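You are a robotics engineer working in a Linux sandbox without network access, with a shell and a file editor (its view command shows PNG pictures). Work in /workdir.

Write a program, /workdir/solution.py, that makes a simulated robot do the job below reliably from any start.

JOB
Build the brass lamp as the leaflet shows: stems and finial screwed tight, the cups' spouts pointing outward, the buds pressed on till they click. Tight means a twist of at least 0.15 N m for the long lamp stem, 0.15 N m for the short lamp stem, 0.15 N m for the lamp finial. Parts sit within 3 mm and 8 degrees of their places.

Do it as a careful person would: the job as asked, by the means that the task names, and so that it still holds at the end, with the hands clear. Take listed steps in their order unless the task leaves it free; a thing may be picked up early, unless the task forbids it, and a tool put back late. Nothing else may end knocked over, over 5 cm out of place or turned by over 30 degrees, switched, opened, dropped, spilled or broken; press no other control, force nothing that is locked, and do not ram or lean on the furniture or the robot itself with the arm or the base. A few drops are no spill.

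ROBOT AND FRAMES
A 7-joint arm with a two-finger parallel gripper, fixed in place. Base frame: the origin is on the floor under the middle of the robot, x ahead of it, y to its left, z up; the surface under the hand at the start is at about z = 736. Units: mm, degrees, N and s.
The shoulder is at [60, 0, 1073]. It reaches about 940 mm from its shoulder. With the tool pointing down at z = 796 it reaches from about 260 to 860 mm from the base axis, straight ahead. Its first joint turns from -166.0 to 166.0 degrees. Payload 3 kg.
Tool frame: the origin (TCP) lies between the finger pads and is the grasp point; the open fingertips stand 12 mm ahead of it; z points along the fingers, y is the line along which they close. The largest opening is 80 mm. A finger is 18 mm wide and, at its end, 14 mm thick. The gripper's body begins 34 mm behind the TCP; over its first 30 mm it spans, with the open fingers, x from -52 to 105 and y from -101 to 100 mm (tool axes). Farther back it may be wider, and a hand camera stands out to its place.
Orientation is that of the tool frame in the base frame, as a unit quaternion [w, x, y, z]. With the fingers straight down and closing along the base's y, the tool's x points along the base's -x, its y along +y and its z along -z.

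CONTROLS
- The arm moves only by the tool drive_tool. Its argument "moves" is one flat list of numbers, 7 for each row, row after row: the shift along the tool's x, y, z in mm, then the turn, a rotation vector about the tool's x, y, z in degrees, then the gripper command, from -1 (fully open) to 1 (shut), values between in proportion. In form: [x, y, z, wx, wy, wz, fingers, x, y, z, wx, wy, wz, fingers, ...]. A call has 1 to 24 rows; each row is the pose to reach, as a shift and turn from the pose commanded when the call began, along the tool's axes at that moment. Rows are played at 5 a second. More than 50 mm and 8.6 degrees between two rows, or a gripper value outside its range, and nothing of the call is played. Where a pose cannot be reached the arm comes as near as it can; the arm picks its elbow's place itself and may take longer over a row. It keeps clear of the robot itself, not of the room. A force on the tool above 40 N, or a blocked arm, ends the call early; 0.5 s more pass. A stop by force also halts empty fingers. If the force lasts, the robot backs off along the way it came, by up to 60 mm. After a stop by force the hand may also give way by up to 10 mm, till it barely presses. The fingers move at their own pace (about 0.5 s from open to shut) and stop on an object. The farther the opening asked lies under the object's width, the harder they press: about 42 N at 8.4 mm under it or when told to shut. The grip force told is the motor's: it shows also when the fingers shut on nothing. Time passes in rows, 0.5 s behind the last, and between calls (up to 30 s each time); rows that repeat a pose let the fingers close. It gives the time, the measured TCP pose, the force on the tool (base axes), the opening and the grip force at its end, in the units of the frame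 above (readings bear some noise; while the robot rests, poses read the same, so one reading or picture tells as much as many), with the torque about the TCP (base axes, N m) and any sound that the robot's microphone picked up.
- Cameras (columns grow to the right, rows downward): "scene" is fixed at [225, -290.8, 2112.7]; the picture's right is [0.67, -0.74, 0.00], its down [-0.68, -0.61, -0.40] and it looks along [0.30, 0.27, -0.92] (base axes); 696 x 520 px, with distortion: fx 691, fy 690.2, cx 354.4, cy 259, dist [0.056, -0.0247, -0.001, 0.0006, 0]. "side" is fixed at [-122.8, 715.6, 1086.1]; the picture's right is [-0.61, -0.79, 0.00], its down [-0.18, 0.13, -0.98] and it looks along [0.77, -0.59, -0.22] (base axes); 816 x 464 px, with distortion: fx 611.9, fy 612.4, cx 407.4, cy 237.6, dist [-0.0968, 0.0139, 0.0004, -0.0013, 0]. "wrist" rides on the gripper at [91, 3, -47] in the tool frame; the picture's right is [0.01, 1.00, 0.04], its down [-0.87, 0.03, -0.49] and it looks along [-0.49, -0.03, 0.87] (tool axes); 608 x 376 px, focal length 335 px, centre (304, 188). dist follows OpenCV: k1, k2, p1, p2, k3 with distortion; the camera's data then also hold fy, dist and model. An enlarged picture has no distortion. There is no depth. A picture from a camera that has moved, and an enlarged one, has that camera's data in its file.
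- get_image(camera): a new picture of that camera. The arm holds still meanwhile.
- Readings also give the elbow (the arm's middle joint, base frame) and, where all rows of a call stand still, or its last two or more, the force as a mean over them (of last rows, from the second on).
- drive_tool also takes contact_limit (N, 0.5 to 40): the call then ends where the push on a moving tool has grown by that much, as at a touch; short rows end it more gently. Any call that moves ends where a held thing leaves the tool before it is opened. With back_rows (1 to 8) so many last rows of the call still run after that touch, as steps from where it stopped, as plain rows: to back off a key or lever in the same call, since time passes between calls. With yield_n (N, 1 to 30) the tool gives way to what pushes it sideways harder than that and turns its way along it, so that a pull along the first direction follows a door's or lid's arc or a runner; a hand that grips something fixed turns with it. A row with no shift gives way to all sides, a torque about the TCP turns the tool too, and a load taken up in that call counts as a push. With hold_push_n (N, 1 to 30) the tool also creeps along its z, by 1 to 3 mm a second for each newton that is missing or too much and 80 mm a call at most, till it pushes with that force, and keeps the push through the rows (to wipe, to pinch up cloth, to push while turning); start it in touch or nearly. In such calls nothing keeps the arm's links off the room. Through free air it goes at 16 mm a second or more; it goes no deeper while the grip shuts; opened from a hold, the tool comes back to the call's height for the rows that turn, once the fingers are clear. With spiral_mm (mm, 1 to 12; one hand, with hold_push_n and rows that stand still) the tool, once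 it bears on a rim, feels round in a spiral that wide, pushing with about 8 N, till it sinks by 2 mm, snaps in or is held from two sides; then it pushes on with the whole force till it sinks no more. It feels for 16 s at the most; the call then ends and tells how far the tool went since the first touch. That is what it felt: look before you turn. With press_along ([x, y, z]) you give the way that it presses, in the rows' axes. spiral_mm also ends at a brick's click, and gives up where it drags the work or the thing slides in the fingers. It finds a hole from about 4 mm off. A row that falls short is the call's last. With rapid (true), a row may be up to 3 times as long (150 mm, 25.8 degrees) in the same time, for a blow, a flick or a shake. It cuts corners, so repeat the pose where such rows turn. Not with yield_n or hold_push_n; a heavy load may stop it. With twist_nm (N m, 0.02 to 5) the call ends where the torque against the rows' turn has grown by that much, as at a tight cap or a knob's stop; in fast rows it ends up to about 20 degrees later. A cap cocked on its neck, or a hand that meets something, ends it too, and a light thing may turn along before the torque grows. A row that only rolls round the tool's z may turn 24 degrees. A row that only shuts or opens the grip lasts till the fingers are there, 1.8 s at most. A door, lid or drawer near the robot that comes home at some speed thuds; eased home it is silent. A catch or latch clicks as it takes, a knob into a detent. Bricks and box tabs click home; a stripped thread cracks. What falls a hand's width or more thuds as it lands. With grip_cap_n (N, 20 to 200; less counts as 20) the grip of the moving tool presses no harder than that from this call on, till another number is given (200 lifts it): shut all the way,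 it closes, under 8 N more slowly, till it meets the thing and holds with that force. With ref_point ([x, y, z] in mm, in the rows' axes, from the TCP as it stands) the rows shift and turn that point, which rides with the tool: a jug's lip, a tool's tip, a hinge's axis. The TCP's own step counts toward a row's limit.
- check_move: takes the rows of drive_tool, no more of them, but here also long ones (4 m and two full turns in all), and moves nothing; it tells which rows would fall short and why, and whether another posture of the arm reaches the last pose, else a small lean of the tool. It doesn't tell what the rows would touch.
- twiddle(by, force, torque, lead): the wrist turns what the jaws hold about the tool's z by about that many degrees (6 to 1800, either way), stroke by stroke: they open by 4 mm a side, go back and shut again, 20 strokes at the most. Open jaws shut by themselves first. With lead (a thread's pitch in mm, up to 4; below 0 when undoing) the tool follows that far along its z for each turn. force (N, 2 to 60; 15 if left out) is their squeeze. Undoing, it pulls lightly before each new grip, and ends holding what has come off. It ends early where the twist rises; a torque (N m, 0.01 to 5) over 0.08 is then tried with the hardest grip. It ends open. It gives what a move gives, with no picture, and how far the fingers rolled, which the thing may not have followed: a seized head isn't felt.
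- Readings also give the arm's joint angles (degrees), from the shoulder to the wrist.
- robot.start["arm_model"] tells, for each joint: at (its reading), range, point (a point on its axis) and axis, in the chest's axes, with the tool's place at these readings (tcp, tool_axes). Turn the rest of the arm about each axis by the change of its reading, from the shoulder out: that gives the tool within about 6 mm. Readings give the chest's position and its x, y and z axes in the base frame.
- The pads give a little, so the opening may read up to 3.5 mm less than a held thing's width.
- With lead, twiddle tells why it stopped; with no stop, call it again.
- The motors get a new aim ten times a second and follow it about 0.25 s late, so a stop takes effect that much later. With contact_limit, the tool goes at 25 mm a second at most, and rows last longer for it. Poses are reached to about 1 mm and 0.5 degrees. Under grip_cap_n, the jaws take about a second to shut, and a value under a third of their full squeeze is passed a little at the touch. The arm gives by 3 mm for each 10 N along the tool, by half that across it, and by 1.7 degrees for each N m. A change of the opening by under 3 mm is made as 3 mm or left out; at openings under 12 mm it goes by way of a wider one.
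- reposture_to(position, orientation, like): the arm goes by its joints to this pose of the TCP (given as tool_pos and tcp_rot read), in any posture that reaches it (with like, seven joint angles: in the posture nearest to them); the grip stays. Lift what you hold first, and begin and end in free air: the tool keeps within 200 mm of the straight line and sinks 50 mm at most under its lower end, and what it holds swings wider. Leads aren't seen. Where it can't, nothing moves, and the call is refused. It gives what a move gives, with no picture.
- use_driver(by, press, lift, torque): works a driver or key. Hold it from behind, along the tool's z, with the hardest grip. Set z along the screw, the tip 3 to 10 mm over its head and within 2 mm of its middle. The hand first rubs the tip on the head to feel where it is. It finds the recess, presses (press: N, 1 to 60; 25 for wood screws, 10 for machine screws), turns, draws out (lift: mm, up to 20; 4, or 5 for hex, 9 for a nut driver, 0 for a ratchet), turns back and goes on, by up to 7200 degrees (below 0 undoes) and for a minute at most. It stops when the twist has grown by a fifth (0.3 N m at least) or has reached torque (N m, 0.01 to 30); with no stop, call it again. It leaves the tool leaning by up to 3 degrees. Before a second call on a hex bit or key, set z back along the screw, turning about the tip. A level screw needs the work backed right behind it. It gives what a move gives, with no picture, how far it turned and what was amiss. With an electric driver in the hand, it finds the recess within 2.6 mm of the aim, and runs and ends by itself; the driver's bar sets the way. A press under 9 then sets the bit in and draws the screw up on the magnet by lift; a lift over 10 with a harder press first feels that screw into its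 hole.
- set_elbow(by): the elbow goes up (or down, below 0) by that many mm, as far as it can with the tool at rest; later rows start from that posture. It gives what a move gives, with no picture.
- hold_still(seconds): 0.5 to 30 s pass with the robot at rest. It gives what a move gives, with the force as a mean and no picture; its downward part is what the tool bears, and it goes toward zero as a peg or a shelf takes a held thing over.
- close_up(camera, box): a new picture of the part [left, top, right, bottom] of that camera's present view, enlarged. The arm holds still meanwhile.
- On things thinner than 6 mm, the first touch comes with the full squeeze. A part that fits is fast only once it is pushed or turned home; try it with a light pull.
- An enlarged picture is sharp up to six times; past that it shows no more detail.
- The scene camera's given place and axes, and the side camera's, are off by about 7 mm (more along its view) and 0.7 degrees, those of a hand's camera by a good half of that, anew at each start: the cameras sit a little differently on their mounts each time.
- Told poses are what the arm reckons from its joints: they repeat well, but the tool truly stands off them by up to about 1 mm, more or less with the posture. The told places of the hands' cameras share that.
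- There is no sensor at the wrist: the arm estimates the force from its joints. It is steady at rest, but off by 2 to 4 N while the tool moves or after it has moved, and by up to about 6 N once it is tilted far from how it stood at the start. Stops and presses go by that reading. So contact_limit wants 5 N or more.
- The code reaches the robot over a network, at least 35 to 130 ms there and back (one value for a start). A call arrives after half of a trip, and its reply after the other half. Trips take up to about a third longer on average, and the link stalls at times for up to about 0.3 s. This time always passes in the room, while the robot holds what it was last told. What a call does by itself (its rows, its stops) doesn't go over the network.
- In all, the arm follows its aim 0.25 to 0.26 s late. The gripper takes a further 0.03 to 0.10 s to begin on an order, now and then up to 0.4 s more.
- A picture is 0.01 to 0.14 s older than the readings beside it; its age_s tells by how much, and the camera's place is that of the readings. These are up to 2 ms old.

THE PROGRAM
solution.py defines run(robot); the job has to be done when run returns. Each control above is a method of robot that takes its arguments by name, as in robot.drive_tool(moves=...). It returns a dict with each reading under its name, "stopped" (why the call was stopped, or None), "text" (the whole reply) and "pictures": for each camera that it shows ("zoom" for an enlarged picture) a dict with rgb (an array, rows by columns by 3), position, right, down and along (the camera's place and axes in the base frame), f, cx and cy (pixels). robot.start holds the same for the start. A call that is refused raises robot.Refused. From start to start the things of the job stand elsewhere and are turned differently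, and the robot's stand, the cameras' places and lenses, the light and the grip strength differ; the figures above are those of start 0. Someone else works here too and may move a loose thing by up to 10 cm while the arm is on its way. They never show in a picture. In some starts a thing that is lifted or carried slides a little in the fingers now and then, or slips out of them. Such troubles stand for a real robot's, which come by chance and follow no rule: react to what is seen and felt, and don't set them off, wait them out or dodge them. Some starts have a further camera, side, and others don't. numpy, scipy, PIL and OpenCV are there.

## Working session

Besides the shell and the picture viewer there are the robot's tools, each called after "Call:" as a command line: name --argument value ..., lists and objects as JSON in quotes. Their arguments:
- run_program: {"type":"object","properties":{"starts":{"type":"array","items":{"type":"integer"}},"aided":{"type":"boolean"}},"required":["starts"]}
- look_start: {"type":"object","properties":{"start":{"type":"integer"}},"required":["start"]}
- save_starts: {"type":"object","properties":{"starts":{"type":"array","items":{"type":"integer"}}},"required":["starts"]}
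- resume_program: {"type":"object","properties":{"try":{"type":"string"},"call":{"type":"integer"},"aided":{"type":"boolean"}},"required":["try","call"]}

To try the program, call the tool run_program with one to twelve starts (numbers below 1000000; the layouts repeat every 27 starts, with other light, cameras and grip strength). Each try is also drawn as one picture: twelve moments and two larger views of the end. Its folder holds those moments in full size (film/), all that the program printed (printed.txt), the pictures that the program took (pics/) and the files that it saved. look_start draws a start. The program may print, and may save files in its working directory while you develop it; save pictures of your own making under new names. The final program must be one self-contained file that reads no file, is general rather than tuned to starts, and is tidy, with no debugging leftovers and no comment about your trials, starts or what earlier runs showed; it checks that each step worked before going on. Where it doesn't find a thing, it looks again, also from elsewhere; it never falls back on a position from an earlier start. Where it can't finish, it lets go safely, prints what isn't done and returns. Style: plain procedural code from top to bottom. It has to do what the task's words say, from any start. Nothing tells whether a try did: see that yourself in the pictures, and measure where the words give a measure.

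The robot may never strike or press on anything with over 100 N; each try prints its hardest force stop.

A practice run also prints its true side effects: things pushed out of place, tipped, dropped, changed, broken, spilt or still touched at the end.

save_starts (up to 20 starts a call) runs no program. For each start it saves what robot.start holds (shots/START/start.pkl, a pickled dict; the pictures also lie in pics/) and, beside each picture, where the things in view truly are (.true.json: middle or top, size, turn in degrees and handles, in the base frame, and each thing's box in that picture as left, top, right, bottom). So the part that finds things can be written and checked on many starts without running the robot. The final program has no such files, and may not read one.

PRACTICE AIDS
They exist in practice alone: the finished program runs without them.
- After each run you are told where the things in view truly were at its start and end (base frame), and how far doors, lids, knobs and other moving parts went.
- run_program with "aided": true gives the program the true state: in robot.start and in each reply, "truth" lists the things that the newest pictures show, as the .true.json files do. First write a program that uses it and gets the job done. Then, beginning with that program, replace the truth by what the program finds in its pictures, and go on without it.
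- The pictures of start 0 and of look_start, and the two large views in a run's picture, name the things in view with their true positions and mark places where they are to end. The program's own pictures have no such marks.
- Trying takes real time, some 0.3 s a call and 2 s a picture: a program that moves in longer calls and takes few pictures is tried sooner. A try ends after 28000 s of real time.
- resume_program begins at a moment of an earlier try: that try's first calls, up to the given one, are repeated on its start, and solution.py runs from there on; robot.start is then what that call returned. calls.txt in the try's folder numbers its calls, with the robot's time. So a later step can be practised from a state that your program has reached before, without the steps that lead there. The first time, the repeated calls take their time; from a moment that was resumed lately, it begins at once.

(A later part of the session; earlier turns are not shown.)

View /workdir/tmp/m.png

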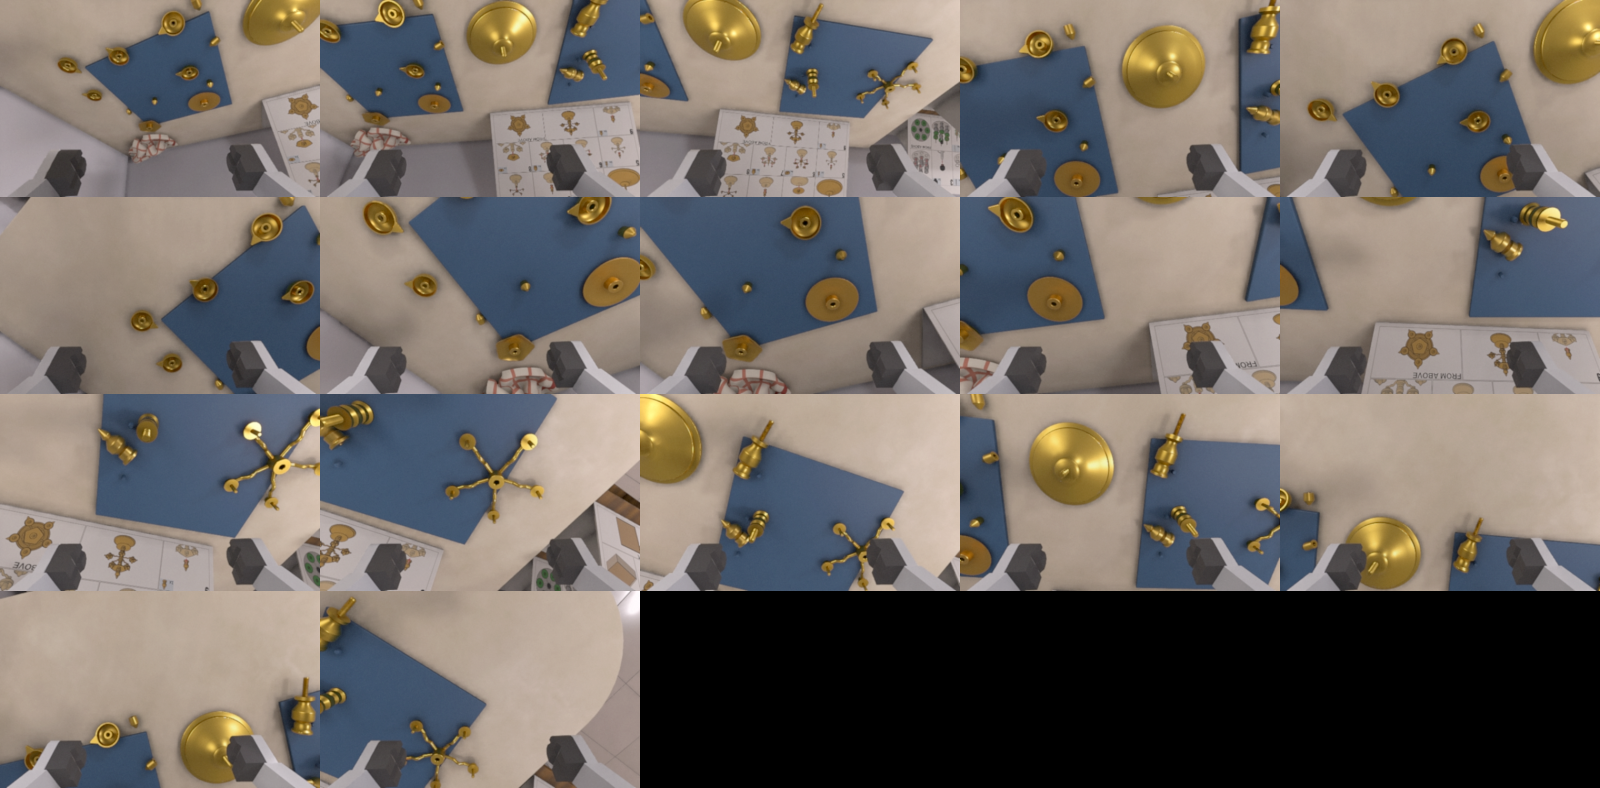

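```bash
cd /workdir && ls -la . src dev && wc -l src/*.py && cat src/a_head.py
```

```text
.:
total 72
drwxr-xr-x  9 agent agent  4096 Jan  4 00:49 .
drwxr-xr-x 22 root  root   4096 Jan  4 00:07 ..
drwxr-xr-x  2 agent agent  4096 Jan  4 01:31 dev
drwxr-xr-x  2 agent agent  4096 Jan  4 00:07 pics
drwxr-xr-x 20 agent agent  4096 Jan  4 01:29 runs
drwxr-xr-x 32 agent agent  4096 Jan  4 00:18 shots
-rw-r--r--  1 agent agent 31812 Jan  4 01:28 solution.py
drwxr-xr-x  2 agent agent  4096 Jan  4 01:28 src
drwxr-xr-x  3 agent agent  4096 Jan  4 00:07 start0
drwxr-xr-x  2 agent agent  4096 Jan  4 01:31 tmp

dev:
total 96
drwxr-xr-x 2 agent agent 4096 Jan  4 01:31 .
drwxr-xr-x 9 agent agent 4096 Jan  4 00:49 ..
-rw-r--r-- 1 agent agent 2019 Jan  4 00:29 base.py
-rw-r--r-- 1 agent agent  627 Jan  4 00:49 build.py
-rw-r--r-- 1 agent agent 3240 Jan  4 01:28 devlib.py
-rw-r--r-- 1 agent agent 1829 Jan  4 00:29 e1.py
-rw-r--r-- 1 agent agent 1965 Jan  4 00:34 e2.py
-rw-r--r-- 1 agent agent 2037 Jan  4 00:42 e3.py
-rw-r--r-- 1 agent agent  294 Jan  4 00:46 fixes.pkl
-rw-r--r-- 1 agent agent 3790 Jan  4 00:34 kin.py
-rw-r--r-- 1 agent agent 1017 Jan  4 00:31 mont.py
-rw-r--r-- 1 agent agent 2039 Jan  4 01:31 off.py
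-rw-r--r-- 1 agent agent 2220 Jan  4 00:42 shapefit.py
-rw-r--r-- 1 agent agent  858 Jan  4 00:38 t1.py
-rw-r--r-- 1 agent agent 1432 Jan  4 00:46 t2.py
-rw-r--r-- 1 agent agent 3885 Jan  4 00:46 t3.py
-rw-r--r-- 1 agent agent 2083 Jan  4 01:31 t4.py
-rw-r--r-- 1 agent agent 3932 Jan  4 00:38 vis0.py
-rw-r--r-- 1 agent agent 1033 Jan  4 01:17 x0.py
-rw-r--r-- 1 agent agent 2208 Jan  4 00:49 x1.py
-rw-r--r-- 1 agent agent 1555 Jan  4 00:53 x2.py
-rw-r--r-- 1 agent agent  973 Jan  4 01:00 x3.py
-rw-r--r-- 1 agent agent 2349 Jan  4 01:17 x4.py
-rw-r--r-- 1 agent agent 1592 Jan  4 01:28 x5.py

src:
total 56
drwxr-xr-x 2 agent agent  4096 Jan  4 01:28 .
drwxr-xr-x 9 agent agent  4096 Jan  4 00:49 ..
-rw-r--r-- 1 agent agent  4839 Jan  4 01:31 a_head.py
-rw-r--r-- 1 agent agent 11255 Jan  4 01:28 b_arm.py
-rw-r--r-- 1 agent agent  9582 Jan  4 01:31 c_see.py
-rw-r--r-- 1 agent agent 15501 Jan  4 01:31 d_find.py
  128 src/a_head.py
  266 src/b_arm.py
  207 src/c_see.py
  294 src/d_find.py
  895 total
"""Builds the brass lamp of the leaflet with one arm and its hand camera.

Lengths are in mm. A pose is a position and a rotation matrix in the base frame.
A part's own frame has its origin in the middle of its underside and z along its axis.
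"""
import cv2
import numpy as np
from scipy.ndimage import distance_transform_edt
from scipy.spatial.transform import Rotation

UP = np.array([0.0, 0.0, 1.0])
MAT_HEIGHT = 8
PIN_CIRCLE = 72.0

# What is known of the robot and the table at present.
S = {}


# ---------------------------------------------------------------- geometry

def unit(v):
    return v / np.linalg.norm(v, axis=-1, keepdims=True)


def turn(axes, degrees):
    return Rotation.from_euler(axes, degrees, degrees=True).as_matrix()


def heading(v):
    return np.degrees(np.arctan2(v[..., 1], v[..., 0]))


def toward(degrees):
    return turn("z", degrees)[:, 0]


def wrap(degrees, period=360.0):
    return (degrees + period / 2) % period - period / 2


def angle_between(A, B):
    return np.degrees(Rotation.from_matrix(np.swapaxes(A, -1, -2) @ B).magnitude())


def tilt_of(R):
    return np.degrees(np.arccos(np.clip(R[2, 2], -1, 1)))


def hand_down(yaw, lean=0.0):
    """Fingers down and the camera side toward yaw; a positive lean raises the camera side."""
    return turn("ZXY", [yaw, 180, lean])


def between(start, end, share):
    spin = Rotation.from_matrix(start[1].T @ end[1]).as_rotvec()
    return start[0] + share * (end[0] - start[0]), start[1] @ Rotation.from_rotvec(share * spin).as_matrix()


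def placed(points, p, R):
    """Points of a frame as they lie with that frame at one pose, or at each of many."""
    return points @ np.swapaxes(R, -1, -2) + p[..., None, :]


def box(xs, ys, zs):
    return np.array([[x, y, z] for z in zs for y in ys for x in xs], float)


def disc(radius):
    return cv2.getStructuringElement(cv2.MORPH_ELLIPSE, (2 * radius + 1, 2 * radius + 1))


def ring(radius, z, count=40, x=0.0):
    a = np.arange(count) * 2 * np.pi / count
    return np.column_stack([x + radius * np.cos(a), radius * np.sin(a), np.full(count, float(z))])


def lathe(*runs, count=40, x=0.0):
    """Convex pieces of a turned shape, each from a run of (radius, height) pairs."""
    return [np.vstack([ring(r, z, count, x) for r, z in run]) for run in runs]


def five_fold(pieces):
    return [piece @ turn("z", 72 * k).T for k in range(5) for piece in pieces]


def make_shapes():
    """The outer shape of each kind of part, as convex pieces."""
    socket = lathe([(13.9, 0), (13.9, 2.8), (10.9, 6)], [(10.9, 6), (10.9, 14.2), (8, 16.7)])
    a = np.radians(np.arange(-36, 37, 4))
    r = 37.8 + 2.9 * np.cos(5 * a) + 0.9 * np.cos(10 * a) - 0.2 * np.cos(15 * a)
    lip = np.vstack([np.column_stack([r * np.cos(a), r * np.sin(a), np.full(len(a), 8.7)]), ring(11, 0, 10)])
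    spout = np.array([[x, side * y, z] for x, y in ((17, 8.1), (30.8, 1.1)) for side in (1, -1) for z in (11.2, 14)])
    arm = lathe([(6.6, 0), (6.6, 9.4)], [(11.4, 9.4), (11.4, 10.8)], [(2.9, 10.8), (2.9, 28.8), (1.6, 30.3)],
                count=24, x=PIN_CIRCLE)
    bends = [ring(2.9, x, 8)[:, ::-1] + z * UP for x, z in ((11, 3.6), (28.7, 3.6), (41.2, 9.8), (53, 3.6), (66, 3.6))]
    arm += [np.vstack(pair) for pair in zip(bends, bends[1:])]
    return {
        "foot": lathe([(66.8, 2.5), (67.4, 5.7), (61, 7)], [(61, 7), (59, 13.5), (48, 18.5), (23, 26)],
                      [(23, 26), (16, 33)], [(16, 33.5), (18.5, 36.5), (8, 40)], [(3.7, 40), (3.7, 65), (2.7, 66)],
                      count=72),
        "dish": lathe([(11, 0), (44.45, 6)], [(11, 0), (11, 15)], count=64),
        "long stem": socket + lathe([(8.5, 17), (14.8, 22.3), (14.8, 35.8), (8, 47)], [(8, 47), (8, 51)],
                                    [(8, 51), (12.85, 55), (12.85, 60.2)], [(3.75, 60), (3.75, 90.1), (2.75, 91.1)]),
        "branch": lathe([(12.1, 0.3), (12.1, 20)]) + five_fold(arm),
        "short stem": socket + lathe([(7.8, 16.8), (11.8, 22.3), (11.8, 32.2), (7.8, 36.8)],
                                     [(7.8, 36.8), (11.95, 41.7), (11.95, 45.2)], [(3.8, 45), (3.8, 71), (2.8, 72)]),
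        "cup": lathe([(12, 0), (19.93, 6.8), (19.93, 14.4)]) + [spout],
        "bud": lathe([(6.75, 0), (7.4, 12.8), (2, 21.1)]),
        "bowl": five_fold([lip]) + lathe([(11, 0), (11, 16)]),
        "finial": socket + lathe([(7.9, 16.1), (13.3, 22.1), (13.3, 30.7), (5, 39.2)],
                                 [(5, 39.2), (6.9, 43.1), (0.8, 55.4)]),
    }


SHAPES = make_shapes()
PARTS = [kind for kind in SHAPES if kind != "foot"]


def pieces_of(part):
    return [placed(piece, part["p"], part["R"]) for piece in SHAPES[part["kind"]]]


def points_of(part):
    return np.vstack(pieces_of(part))


def middle_of(part):
    return part["p"] + part["R"][:, 2] * np.vstack(SHAPES[part["kind"]])[:, 2].max() / 2
```

```bash
cd /workdir && cat src/b_arm.py
```

```text
# ---------------------------------------------------------------- the arm's model

def learn_arm(start):
    model = start["arm_model"]
    arm = {key: np.array(model[key], float) for key in ("at", "range", "point", "axis", "tcp")}
    arm["axis"] = unit(arm["axis"])
    arm["tool"] = Rotation.from_matrix(np.array(model["tool_axes"]).T).as_matrix()
    arm["chest"] = np.array(start["chest position"], float)
    S["arm"] = arm
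    S["shoulder"] = arm["chest"] + arm["point"][0]


def bearing(p):
    return heading(p[..., :2] - S["shoulder"][:2])


def reach_of(p):
    return np.linalg.norm(p[..., :2] - S["shoulder"][:2], axis=-1)


def forward(q):
    """Tool poses, joint places and joint axes for rows of joint angles."""
    arm = S["arm"]
    R = np.tile(np.eye(3), (len(q), 1, 1))
    t = np.tile(arm["chest"], (len(q), 1))
    places, axes = [], []
    for j in range(7):
        places.append(R @ arm["point"][j] + t)
        axes.append(R @ arm["axis"][j])
        R = R @ Rotation.from_rotvec(np.outer(q[:, j] - arm["at"][j], arm["axis"][j]), degrees=True).as_matrix()
        t = places[-1] - R @ arm["point"][j]
    return R @ arm["tcp"] + t, R @ arm["tool"], np.stack(places, 1), np.stack(axes, 1)


def inverse(P, R, near=None):
    """Elbow-up joint angles for tool poses, and whether each is reached with the joints off their stops."""
    P, R = np.reshape(P, (-1, 3)), np.reshape(R, (-1, 3, 3))
    low = np.maximum(S["arm"]["range"][:, 0] + [8, 8, 8, 27, 8, 8, 16], [-360, -360, -25, -360, -100, -360, -360])
    high = np.minimum(S["arm"]["range"][:, 1] - [8, 8, 8, 10, 8, 8, 16], [360, 360, 25, 360, 100, 360, 360])
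    q = np.tile([0.0, 30, 0, 100, 0, 45, 0], (len(P), 1))
    q[:, 0] = heading(P - 207 * R[:, :, 2] - S["shoulder"])
    yaw = np.degrees(np.arctan2(R[:, 1, 0] + R[:, 0, 1], R[:, 0, 0] - R[:, 1, 1]))
    middle = (low[6] + high[6]) / 2
    q[:, 6] = middle + wrap(q[:, 0] - yaw + 180 - middle)
    if near is not None:
        q[:] = near
    for _ in range(40):
        q = np.clip(q, low, high)
        p, r, places, axes = forward(q)
        error = np.hstack([(P - p) / 300, Rotation.from_matrix(R @ r.transpose(0, 2, 1)).as_rotvec()])
        if np.abs(error).max() < 2e-4:
            break
        Jt = np.concatenate([np.cross(axes, p[:, None] - places) / 300, axes], 2)
        step = (Jt @ np.linalg.solve(Jt.transpose(0, 2, 1) @ Jt + 2e-3 * np.eye(6), error[..., None]))[..., 0]
        q = q + np.degrees(step) / np.maximum(1, np.abs(step).max(1, keepdims=True) / 0.3)
    return np.clip(q, low, high), np.linalg.norm(error, axis=1) < 2e-3


def finger_blocks(opening, shut_to=None):
    """The fingers in the tool frame, with the room they sweep as they shut to a width."""
    h = opening / 2
    inner = h if shut_to is None else shut_to / 2
    one = [box((-9, 9), (inner, h + 14), (12, -7)),
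           np.vstack([box((-9, 9), (inner + 7, h + 14), (-5,)), box((-11, 11), (inner + 12, h + 26), (-20,))]),
           box((-11, 11), (inner + 12, h + 26), (-20, -34))]
    return one + [block * [1, -1, 1] for block in one]


def skin(blocks, spacing):
    """Points all over the faces of some eight-cornered blocks."""
    points = []
    for block in blocks:
        corners = block.reshape(2, 2, 2, 3)
        shares = [np.linspace(0, 1, int(np.linalg.norm(np.diff(corners, axis=k), axis=-1).max() / spacing) + 2)
                  for k in range(3)]
        grid = np.einsum("ai,bj,ck,abcd->ijkd", *[np.array([1 - s, s]) for s in shares], corners)
        outside = np.ones(grid.shape[:3], bool)
        outside[1:-1, 1:-1, 1:-1] = False
        points.append(grid[outside])
    return np.vstack(points)


# The gripper's body, its plug, the camera and the camera's bracket, in the tool frame.
HAND = skin([np.vstack([box((-22, 22), (-102, 102), (-34,)), box((-32, 32), (-102, 102), (-98,))]),
             box((-53, -29), (-22, 22), (-45, -81)),
             np.array([[x, y, z] for y in (-14, 17) for x, z in ((75, -64), (98, -47), (89, -82), (112, -67))], float),
             np.vstack([box((30,), (-10, 13), (-90, -105)), box((80,), (-10, 13), (-66, -80))])], 10)


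def wrist_points(q):
    """Points on the underside of the wrist and the forearm, for rows of joint angles."""
    p, R, places, axes = forward(q)
    centres = [p - back * R[:, :, 2] for back in (145, 200, 245)]
    centres += [places[:, 5] - back * axes[:, 4] + aside * axes[:, 5]
                for back, aside in ((0, 0), (0, 80), (90, 20), (90, 70), (180, 0), (180, 45), (270, 0))]
    ball = np.vstack([ring(44, -30, 12), ring(24, -52, 7), [[0, 0, -57]]])
    return (np.stack(centres, 1)[:, :, None] + ball).reshape(len(q), -1, 3)


# ---------------------------------------------------------------- the map of heights over the table

CELL = 1.5
GRID = 1400
WALL = 255
CROWN = 112


def cells(points):
    return (points[..., :2] - S["shoulder"][:2]) / CELL + GRID / 2


def at_cells(grid, points):
    index = np.clip(cells(points) + 0.5, 0, GRID - 1).astype(np.int32)
    return grid[index[..., 1], index[..., 0]]


def cell_places(mask):
    flat = (np.argwhere(mask)[:, ::-1] - GRID / 2) * CELL + S["shoulder"][:2]
    return np.column_stack([flat, np.full(len(flat), S["table"])])


def blank():
    return np.zeros((GRID, GRID), np.uint8)


def distance_to(mask):
    return CELL * cv2.distanceTransform((mask == 0).astype(np.uint8), cv2.DIST_L2, 5)


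def stamped(pieces):
    """A map that holds, under each convex piece, the height of its top."""
    heights = blank()
    for piece in sorted(pieces, key=lambda piece: piece[:, 2].max()):
        top = int(np.clip(np.ceil(piece[:, 2].max() - S["table"]), 1, WALL))
        cv2.fillConvexPoly(heights, cv2.convexHull(np.round(cells(piece)).astype(np.int32)), top)
    return heights


def draw_map(without=None, finished=False):
    """Maps what the hand has to keep off. The lamp's crown has a layer of its own, as there is room beneath it."""
    pieces = [piece for part in S["parts"] if part is not without for piece in pieces_of(part)] + S["bumps"]
    crown = []
    if S["lamp"]:
        lamp = pieces_of(S["lamp"])
        if finished:
            lamp += [S["lamp"]["p"] + piece for piece in lathe([(45, 55)], [(15, 0), (15, 207)], [(104, 158)])]
        for piece in lamp:
            (crown if piece[:, 2].min() > S["table"] + CROWN else pieces).append(piece)
    S["map"] = {0: (np.maximum.reduce([S["floor"], S["fixtures"], S["walls"], stamped(pieces)]), stamped(crown))}


def headroom(points, gap, beneath=False):
    """How far each set of points stays above everything that lies within `gap` beside them."""
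    if gap not in S["map"]:
        S["map"][gap] = [cv2.dilate(layer, disc(round(gap / CELL))) for layer in S["map"][0]]
    low, crown = S["map"][gap]
    z = points[..., 2] - S["table"]
    top = np.maximum(at_cells(low, points), at_cells(crown, points) * ((z > CROWN - gap) | (not beneath)))
    return np.where(top == WALL, -1, z - top).min(-1)


def hand_fits(P, R, fingers, gap=1.5, beneath=False):
    return ((headroom(placed(fingers, P, R), gap, beneath) > 0.8)
            & (headroom(placed(HAND, P, R), 2 * gap + 4.5, beneath) > 4.5))


def arm_fits(P, R):
    """Joint angles for tool poses, and whether the arm gets there with its wrist clear."""
    q, reached = inverse(P, R)
    return q, reached & (headroom(wrist_points(q), 21) > 10)


# ---------------------------------------------------------------- moving

def note(reply):
    """Keeps the readings of a reply."""
    w, x, y, z = reply["tcp_rot"]
    S["p"] = np.array(reply["tool_pos"], float)
    S["R"] = Rotation.from_quat([x, y, z, w]).as_matrix()
    S["aim"] = (S["p"], S["R"])
    S["q"] = np.array(reply["joint angles"], float)
    S["opening"] = reply["opening"]
    S["heard"] += str(reply.get("heard") or "")
    return reply


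def play(poses, rest=0, **options):
    """Drives through the poses and stands still for `rest` more rows.

    Rows count from the commanded pose, which isn't told: S["aim"] follows it, corrected by the readings.
    """
    poses = list(poses) + [poses[-1]] * rest
    fingers = np.clip(1 - S["jaws"] / 40, -1, 1)
    for first in range(0, len(poses), 24):
        p0, R0 = S["aim"]
        rows = []
        for p, R in poses[first:first + 24]:
            rows += [*(R0.T @ (p - p0)), *Rotation.from_matrix(R0.T @ R).as_rotvec(degrees=True), fingers]
        reply = note(S["robot"].drive_tool(moves=[float(v) for v in rows], **options))
        if S["held"] and S["opening"] < 8:
            raise RuntimeError(f"the {S['held']['kind']} left the fingers")
        if reply["stopped"] and not options:
            raise RuntimeError(f"a move was cut short: {reply['stopped']}")
        if reply["stopped"]:
            break
        if np.linalg.norm(S["p"] - p) < 4 and angle_between(S["R"], R) < 2 and "hold_push_n" not in options:
            S["aim"] = between((p, R), (S["p"], S["R"]), 0.35 if np.linalg.norm(p - p0) > 2 else 0)
    return reply


def rows_between(start, end, step=40.0):
    count = int(max(np.linalg.norm(end[0] - start[0]) / step, angle_between(start[1], end[1]) / 7.5)) + 1
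    return [between(start, end, (k + 1) / count) for k in range(count)]


def line(p, R=None, step=40.0, rest=0, **options):
    """Moves the tool straight to a pose, by at most `step` a row."""
    return play(rows_between(S["aim"], (p, S["aim"][1] if R is None else R), step), rest, **options)


def feel_to(p, R=None, step=5.0):
    """Moves straight and slowly, and tells whether a touch ended the move."""
    return bool(line(p, R, step, contact_limit=7)["stopped"])


def set_jaws(opening):
    S["jaws"] = opening
    play([S["aim"]], rest=1)


def route(p, R, z):
    """Rows that go up to a height, across as the joints would and down to a pose; None if that way isn't free."""
    p0, R0 = S["aim"]
    first = inverse(np.append(p0[:2], max(p0[2], z)), R0, S["q"])[0]
    last = inverse(np.append(p[:2], max(p[2], z)), R)[0]
    q = first + np.linspace(0, 1, 800)[:, None] * (last - first)
    P, Q = forward(q)[:2]
    steps = np.maximum(np.linalg.norm(np.diff(P, axis=0), axis=1) / 45, angle_between(Q[:-1], Q[1:]) / 7.5)
    rows = np.append(0, np.cumsum(steps))
    stops = np.searchsorted(rows, np.linspace(0, rows[-1], 2 * int(rows[-1]) + 3))
    body = [HAND, skin(finger_blocks(max(S["jaws"], S["opening"])), 10)]
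    if S["held"]:
        body.append(points_of(S["held"])[::3])
    if (headroom(placed(np.vstack(body), P[stops], Q[stops]), 21).min() < 18
            or headroom(wrist_points(q[stops]), 21).min() < 20):
        return None
    across = [(P[i], Q[i]) for i in stops[::2]]
    return rows_between((p0, R0), across[0]) + across[1:] + rows_between(across[-1], (p, R))


def travel(p, R):
    """Goes to a pose by the lowest free way."""
    for height in (0, 80, 130, 190, 250, 300, 350):
        poses = route(p, R, S["table"] + height)
        if poses:
            break
    else:
        raise RuntimeError("the hand finds no free way")
    play(poses)
    if abs(S["q"][2]) > 25:
        note(S["robot"].set_elbow(by=300))
        line(p, R)
    if np.linalg.norm(S["p"] - p) > 5 or angle_between(S["R"], R) > 3:
        raise RuntimeError("the arm fell short of a pose")
```

```bash
cd /workdir && cat src/c_see.py
```

```text
# ---------------------------------------------------------------- seeing

def yellowness(rgb):
    """High on brass, about zero on the table and negative on the mats, in light and shade alike."""
    soft = cv2.GaussianBlur(np.asarray(rgb, np.float32), (0, 0), 0.7)
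    return np.log((soft[..., 1] + 4) / (soft[..., 2] + 4))


def make_view(picture):
    """A picture of the hand camera with its place and a `level` that is positive on brass."""
    tone = yellowness(picture["rgb"])
    near = cv2.dilate((tone > 0.42).astype(np.uint8), disc(7))
    far = (1 - near).astype(np.float32)
    ground = cv2.blur(tone * far, (5, 5)) / np.maximum(cv2.blur(far, (5, 5)), 1e-3)
    ground = cv2.dilate(ground[tuple(distance_transform_edt(near, return_distances=False, return_indices=True))], disc(7))
    axes = np.column_stack([picture["right"], picture["down"], picture["along"]])
    view = {"rgb": np.asarray(picture["rgb"], np.uint8),
            "level": tone - np.where(near, ground + 0.25 * (0.85 - ground), 0.42).astype(np.float32),
            "told": (np.array(picture["position"], float), Rotation.from_matrix(axes).as_matrix()),
            "f": picture["f"], "centre": np.array([picture["cx"], picture["cy"]]) - 0.5,
            "tool": (S["p"], S["R"])}
    place_view(view)
    fingers = silhouette(view, finger_blocks(S["opening"]), S["p"], S["R"])
    view["hidden"] = view["fingers"] = cv2.dilate(fingers, disc(int(view["f"] / 70)))
    return view


def hide(views, parts):
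    """Marks what the fingers and these parts cover in the views."""
    for view in views:
        mask = np.zeros_like(view["fingers"])
        for part in parts:
            if shows(view, part["p"], -110):
                mask |= silhouette(view, SHAPES[part["kind"]], part["p"], part["R"])
        view["hidden"] = view["fingers"] | cv2.dilate(mask, disc(int(view["f"] / 140) + 1))


def shows(view, point, margin=0.0):
    """Whether a point lies inside a view by a margin in mm."""
    depth = (point - view["eye"]) @ view["axes"][:, 2]
    pixel = project(view, point)
    return depth > 20 and min(*pixel, *(view["level"].shape[::-1] - pixel)) * depth / view["f"] > margin


def place_view(view):
    """Applies the camera's calibration to the place that was told for a view."""
    position, axes = view["told"]
    view["eye"] = position + axes @ S["fix"][:3]
    view["axes"] = axes @ Rotation.from_rotvec(S["fix"][3:]).as_matrix()


def project(view, points):
    d = (points - view["eye"]) @ view["axes"]
    return d[..., :2] / np.maximum(d[..., 2:], 1.0) * view["f"] + view["centre"]


def rays_of(view, pixels):
    flat = (np.asarray(pixels, float) - view["centre"]) / view["f"]
    return np.concatenate([flat, np.ones_like(flat[..., :1])], -1) @ view["axes"].T


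def onto_plane(view, pixels, z):
    """Where the rays through some pixels meet the level plane at height z."""
    rays = rays_of(view, pixels)
    return view["eye"] + rays * (z - view["eye"][2]) / np.minimum(rays[..., 2:], -0.05)


def fill_hull(mask, pixels):
    order = cv2.convexHull(pixels.astype(np.float32), returnPoints=False)[:, 0]
    cv2.fillConvexPoly(mask, np.round(np.clip(pixels[order], -3e4, 3e4) * 16).astype(np.int32), 1, shift=4)
    return order


def silhouette(view, pieces, p, R):
    mask = np.zeros(view["level"].shape, np.uint8)
    for piece in pieces:
        fill_hull(mask, project(view, piece @ R.T + p))
    return mask


def outline(view, pieces, p, R):
    """Points of a shape that lie on its visible outline, their pixels and their outward normals."""
    mask = np.zeros(view["level"].shape, np.uint8)
    spacing = np.clip(1.2 * view["f"] / np.linalg.norm(p - view["eye"]), 1.5, 5)
    points, normals = [], []
    for piece in pieces:
        world = piece @ R.T + p
        pixels = project(view, world)
        order = fill_hull(mask, pixels)
        order = np.append(order, order[0])
        sides = np.diff(pixels[order], axis=0)
        lengths = np.linalg.norm(sides, axis=1) + 1e-9
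        ends = np.cumsum(lengths)
        along = np.arange(spacing / 2, min(ends[-1], 8000), spacing)
        k = np.searchsorted(ends, along)
        back = ((ends[k] - along) / lengths[k])[:, None]
        points.append(world[order[k]] * back + world[order[k + 1]] * (1 - back))
        normals.append(sides[k, ::-1] * [1, -1] / lengths[k, None])
    points, normals = np.vstack(points), np.vstack(normals)
    pixels = project(view, points)
    u, v = np.round(pixels + 2 * normals).astype(int).T
    keep = (u > 3) & (u < mask.shape[1] - 4) & (v > 3) & (v < mask.shape[0] - 4)
    keep[keep] = (mask | view["hidden"])[v[keep], u[keep]] == 0
    return points[keep], pixels[keep], normals[keep]


def outline_errors(view, pieces, p, R, reach):
    """How far (mm) the nearest edge of brass lies outside each outline point; infinite where there is none.

    Also gives how each outline point moves with the shape's pose and with the camera's calibration.
    """
    points, pixels, normals = outline(view, pieces, p, R)
    if not len(points):
        return np.zeros(0), np.zeros((0, 12))
    d = (points - view["eye"]) @ view["axes"]
    scale = np.maximum(d[:, 2], 20) / view["f"]
    span = np.ceil(reach / scale.mean()) + 1
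    steps = np.arange(-span, span + 1)
    probes = (pixels[:, None] + steps[:, None] * normals[:, None]).astype(np.float32)
    level = cv2.remap(view["level"], probes[..., 0], probes[..., 1], cv2.INTER_LINEAR, borderMode=cv2.BORDER_REPLICATE)
    edge = (level[:, :-1] > 0) & (level[:, 1:] <= 0)
    at = np.where(edge, steps[:-1] - 0.5 + level[:, :-1] / np.where(edge, level[:, :-1] - level[:, 1:], 1), np.inf)
    errors = at[np.arange(len(at)), np.abs(at).argmin(1)] * scale
    in_camera = np.column_stack([normals, -(normals * d[:, :2]).sum(1) / np.maximum(d[:, 2], 20)])
    in_base = in_camera @ view["axes"].T
    return errors, np.hstack([in_base, np.cross(points - p, in_base), -in_camera, -np.cross(d, in_camera)])


def fit(pieces, p, R, views, hold, reaches=(6, 4, 3, 2, 1.5, 1.5), calibrate=False):
    """Moves a shape until its outline lies on the brass's edges in all the views.

    `hold` is a 6 x 6 stiffness that ties the shift and the turn to the pose given.
    With `calibrate` the camera's place on the hand is fitted as well.
    """
    p0, R0 = p, R
    size = 12 if calibrate else 6
    stiffness = np.diag([0] * 6 + [1e-3] * 3 + [100.0] * 3)[:size, :size]
    stiffness[:6, :6] = hold
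    for reach in reaches:
        errors, slopes = map(np.concatenate, zip(*[outline_errors(v, pieces, p, R, reach) for v in views]))
        found = np.isfinite(errors)
        if found.sum() < 12:
            break
        errors, slopes = errors[found], slopes[found, :size]
        weighted = slopes.T / (1 + (4 * errors / reach) ** 2) * len(views) / len(errors)
        pull = np.concatenate([p0 - p, Rotation.from_matrix(R0 @ R.T).as_rotvec(), -S["fix"]])[:size]
        change = np.linalg.solve(weighted @ slopes + stiffness, weighted @ errors + stiffness @ pull)
        p, R = p + change[:3], Rotation.from_rotvec(change[3:6]).as_matrix() @ R
        if calibrate:
            S["fix"] = S["fix"] + change[6:]
            for view in views:
                place_view(view)
    return p, R


def agreement(part, views):
    """How well (0 to 1) the visible outline of a part lies on edges of brass."""
    marks = []
    for view in views:
        blur = 0.6 + 0.7 * np.linalg.norm(part["p"] - view["eye"]) / view["f"]
        errors = outline_errors(view, SHAPES[part["kind"]], part["p"], part["R"], 3 * blur)[0]
        marks += list(np.exp(-0.5 * (errors / blur) ** 2))
    return sum(marks) / max(len(marks), 30)


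FREE = np.diag([1e-5, 1e-5, 1e-3, 0.3, 0.3, 0.05])
UPRIGHT = np.diag([1e-5, 1e-5, 1e-5, 1e7, 1e7, 0.05])
RESTING = np.diag([1e-5, 1e-5, 0.05, 1e7, 1e7, 0.05])


def camera_at(p, R):
    """A view without a picture: what the hand camera would take in with the tool at this pose."""
    position, axes = S["mount"]
    view = {"told": (p + R @ position, R @ axes), "f": S["lens"][0], "centre": S["lens"][1]}
    place_view(view)
    return view


def learn_camera(picture):
    axes = np.column_stack([picture["right"], picture["down"], picture["along"]])
    S["mount"] = (S["R"].T @ (picture["position"] - S["p"]), S["R"].T @ Rotation.from_matrix(axes).as_matrix())
    S["lens"] = (picture["f"], np.array([picture["cx"], picture["cy"]]))
    S["frame"] = np.array(np.shape(picture["rgb"])[1::-1], float)
    S["fix"] = np.zeros(6)


def look(points=None, margin=8.0):
    """Takes a picture with the hand camera, enlarged round the given points."""
    if points is not None:
        camera = camera_at(S["p"], S["R"])
        pixels = project(camera, points)
        pad = margin * camera["f"] / np.linalg.norm(points.mean(0) - camera["eye"])
        low, high = np.clip([pixels.min(0) - pad, pixels.max(0) + pad], 0, S["frame"])
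        half = S["frame"] / 2 * max(((high - low) / S["frame"]).max(), 0.2)
        if half[0] < 0.48 * S["frame"][0]:
            middle = np.clip((low + high) / 2, half, S["frame"] - half)
            corners = [int(round(v)) for v in (*(middle - half), *(middle + half))]
            return make_view(S["robot"].close_up(camera="wrist", box=corners)["pictures"]["zoom"])
    return make_view(S["robot"].get_image(camera="wrist")["pictures"]["wrist"])


def aim(target, R, distance):
    """The tool position from which the camera, turned so, looks straight at a point."""
    position, axes = S["mount"]
    return target - R @ (position + distance * axes[:, 2])
```

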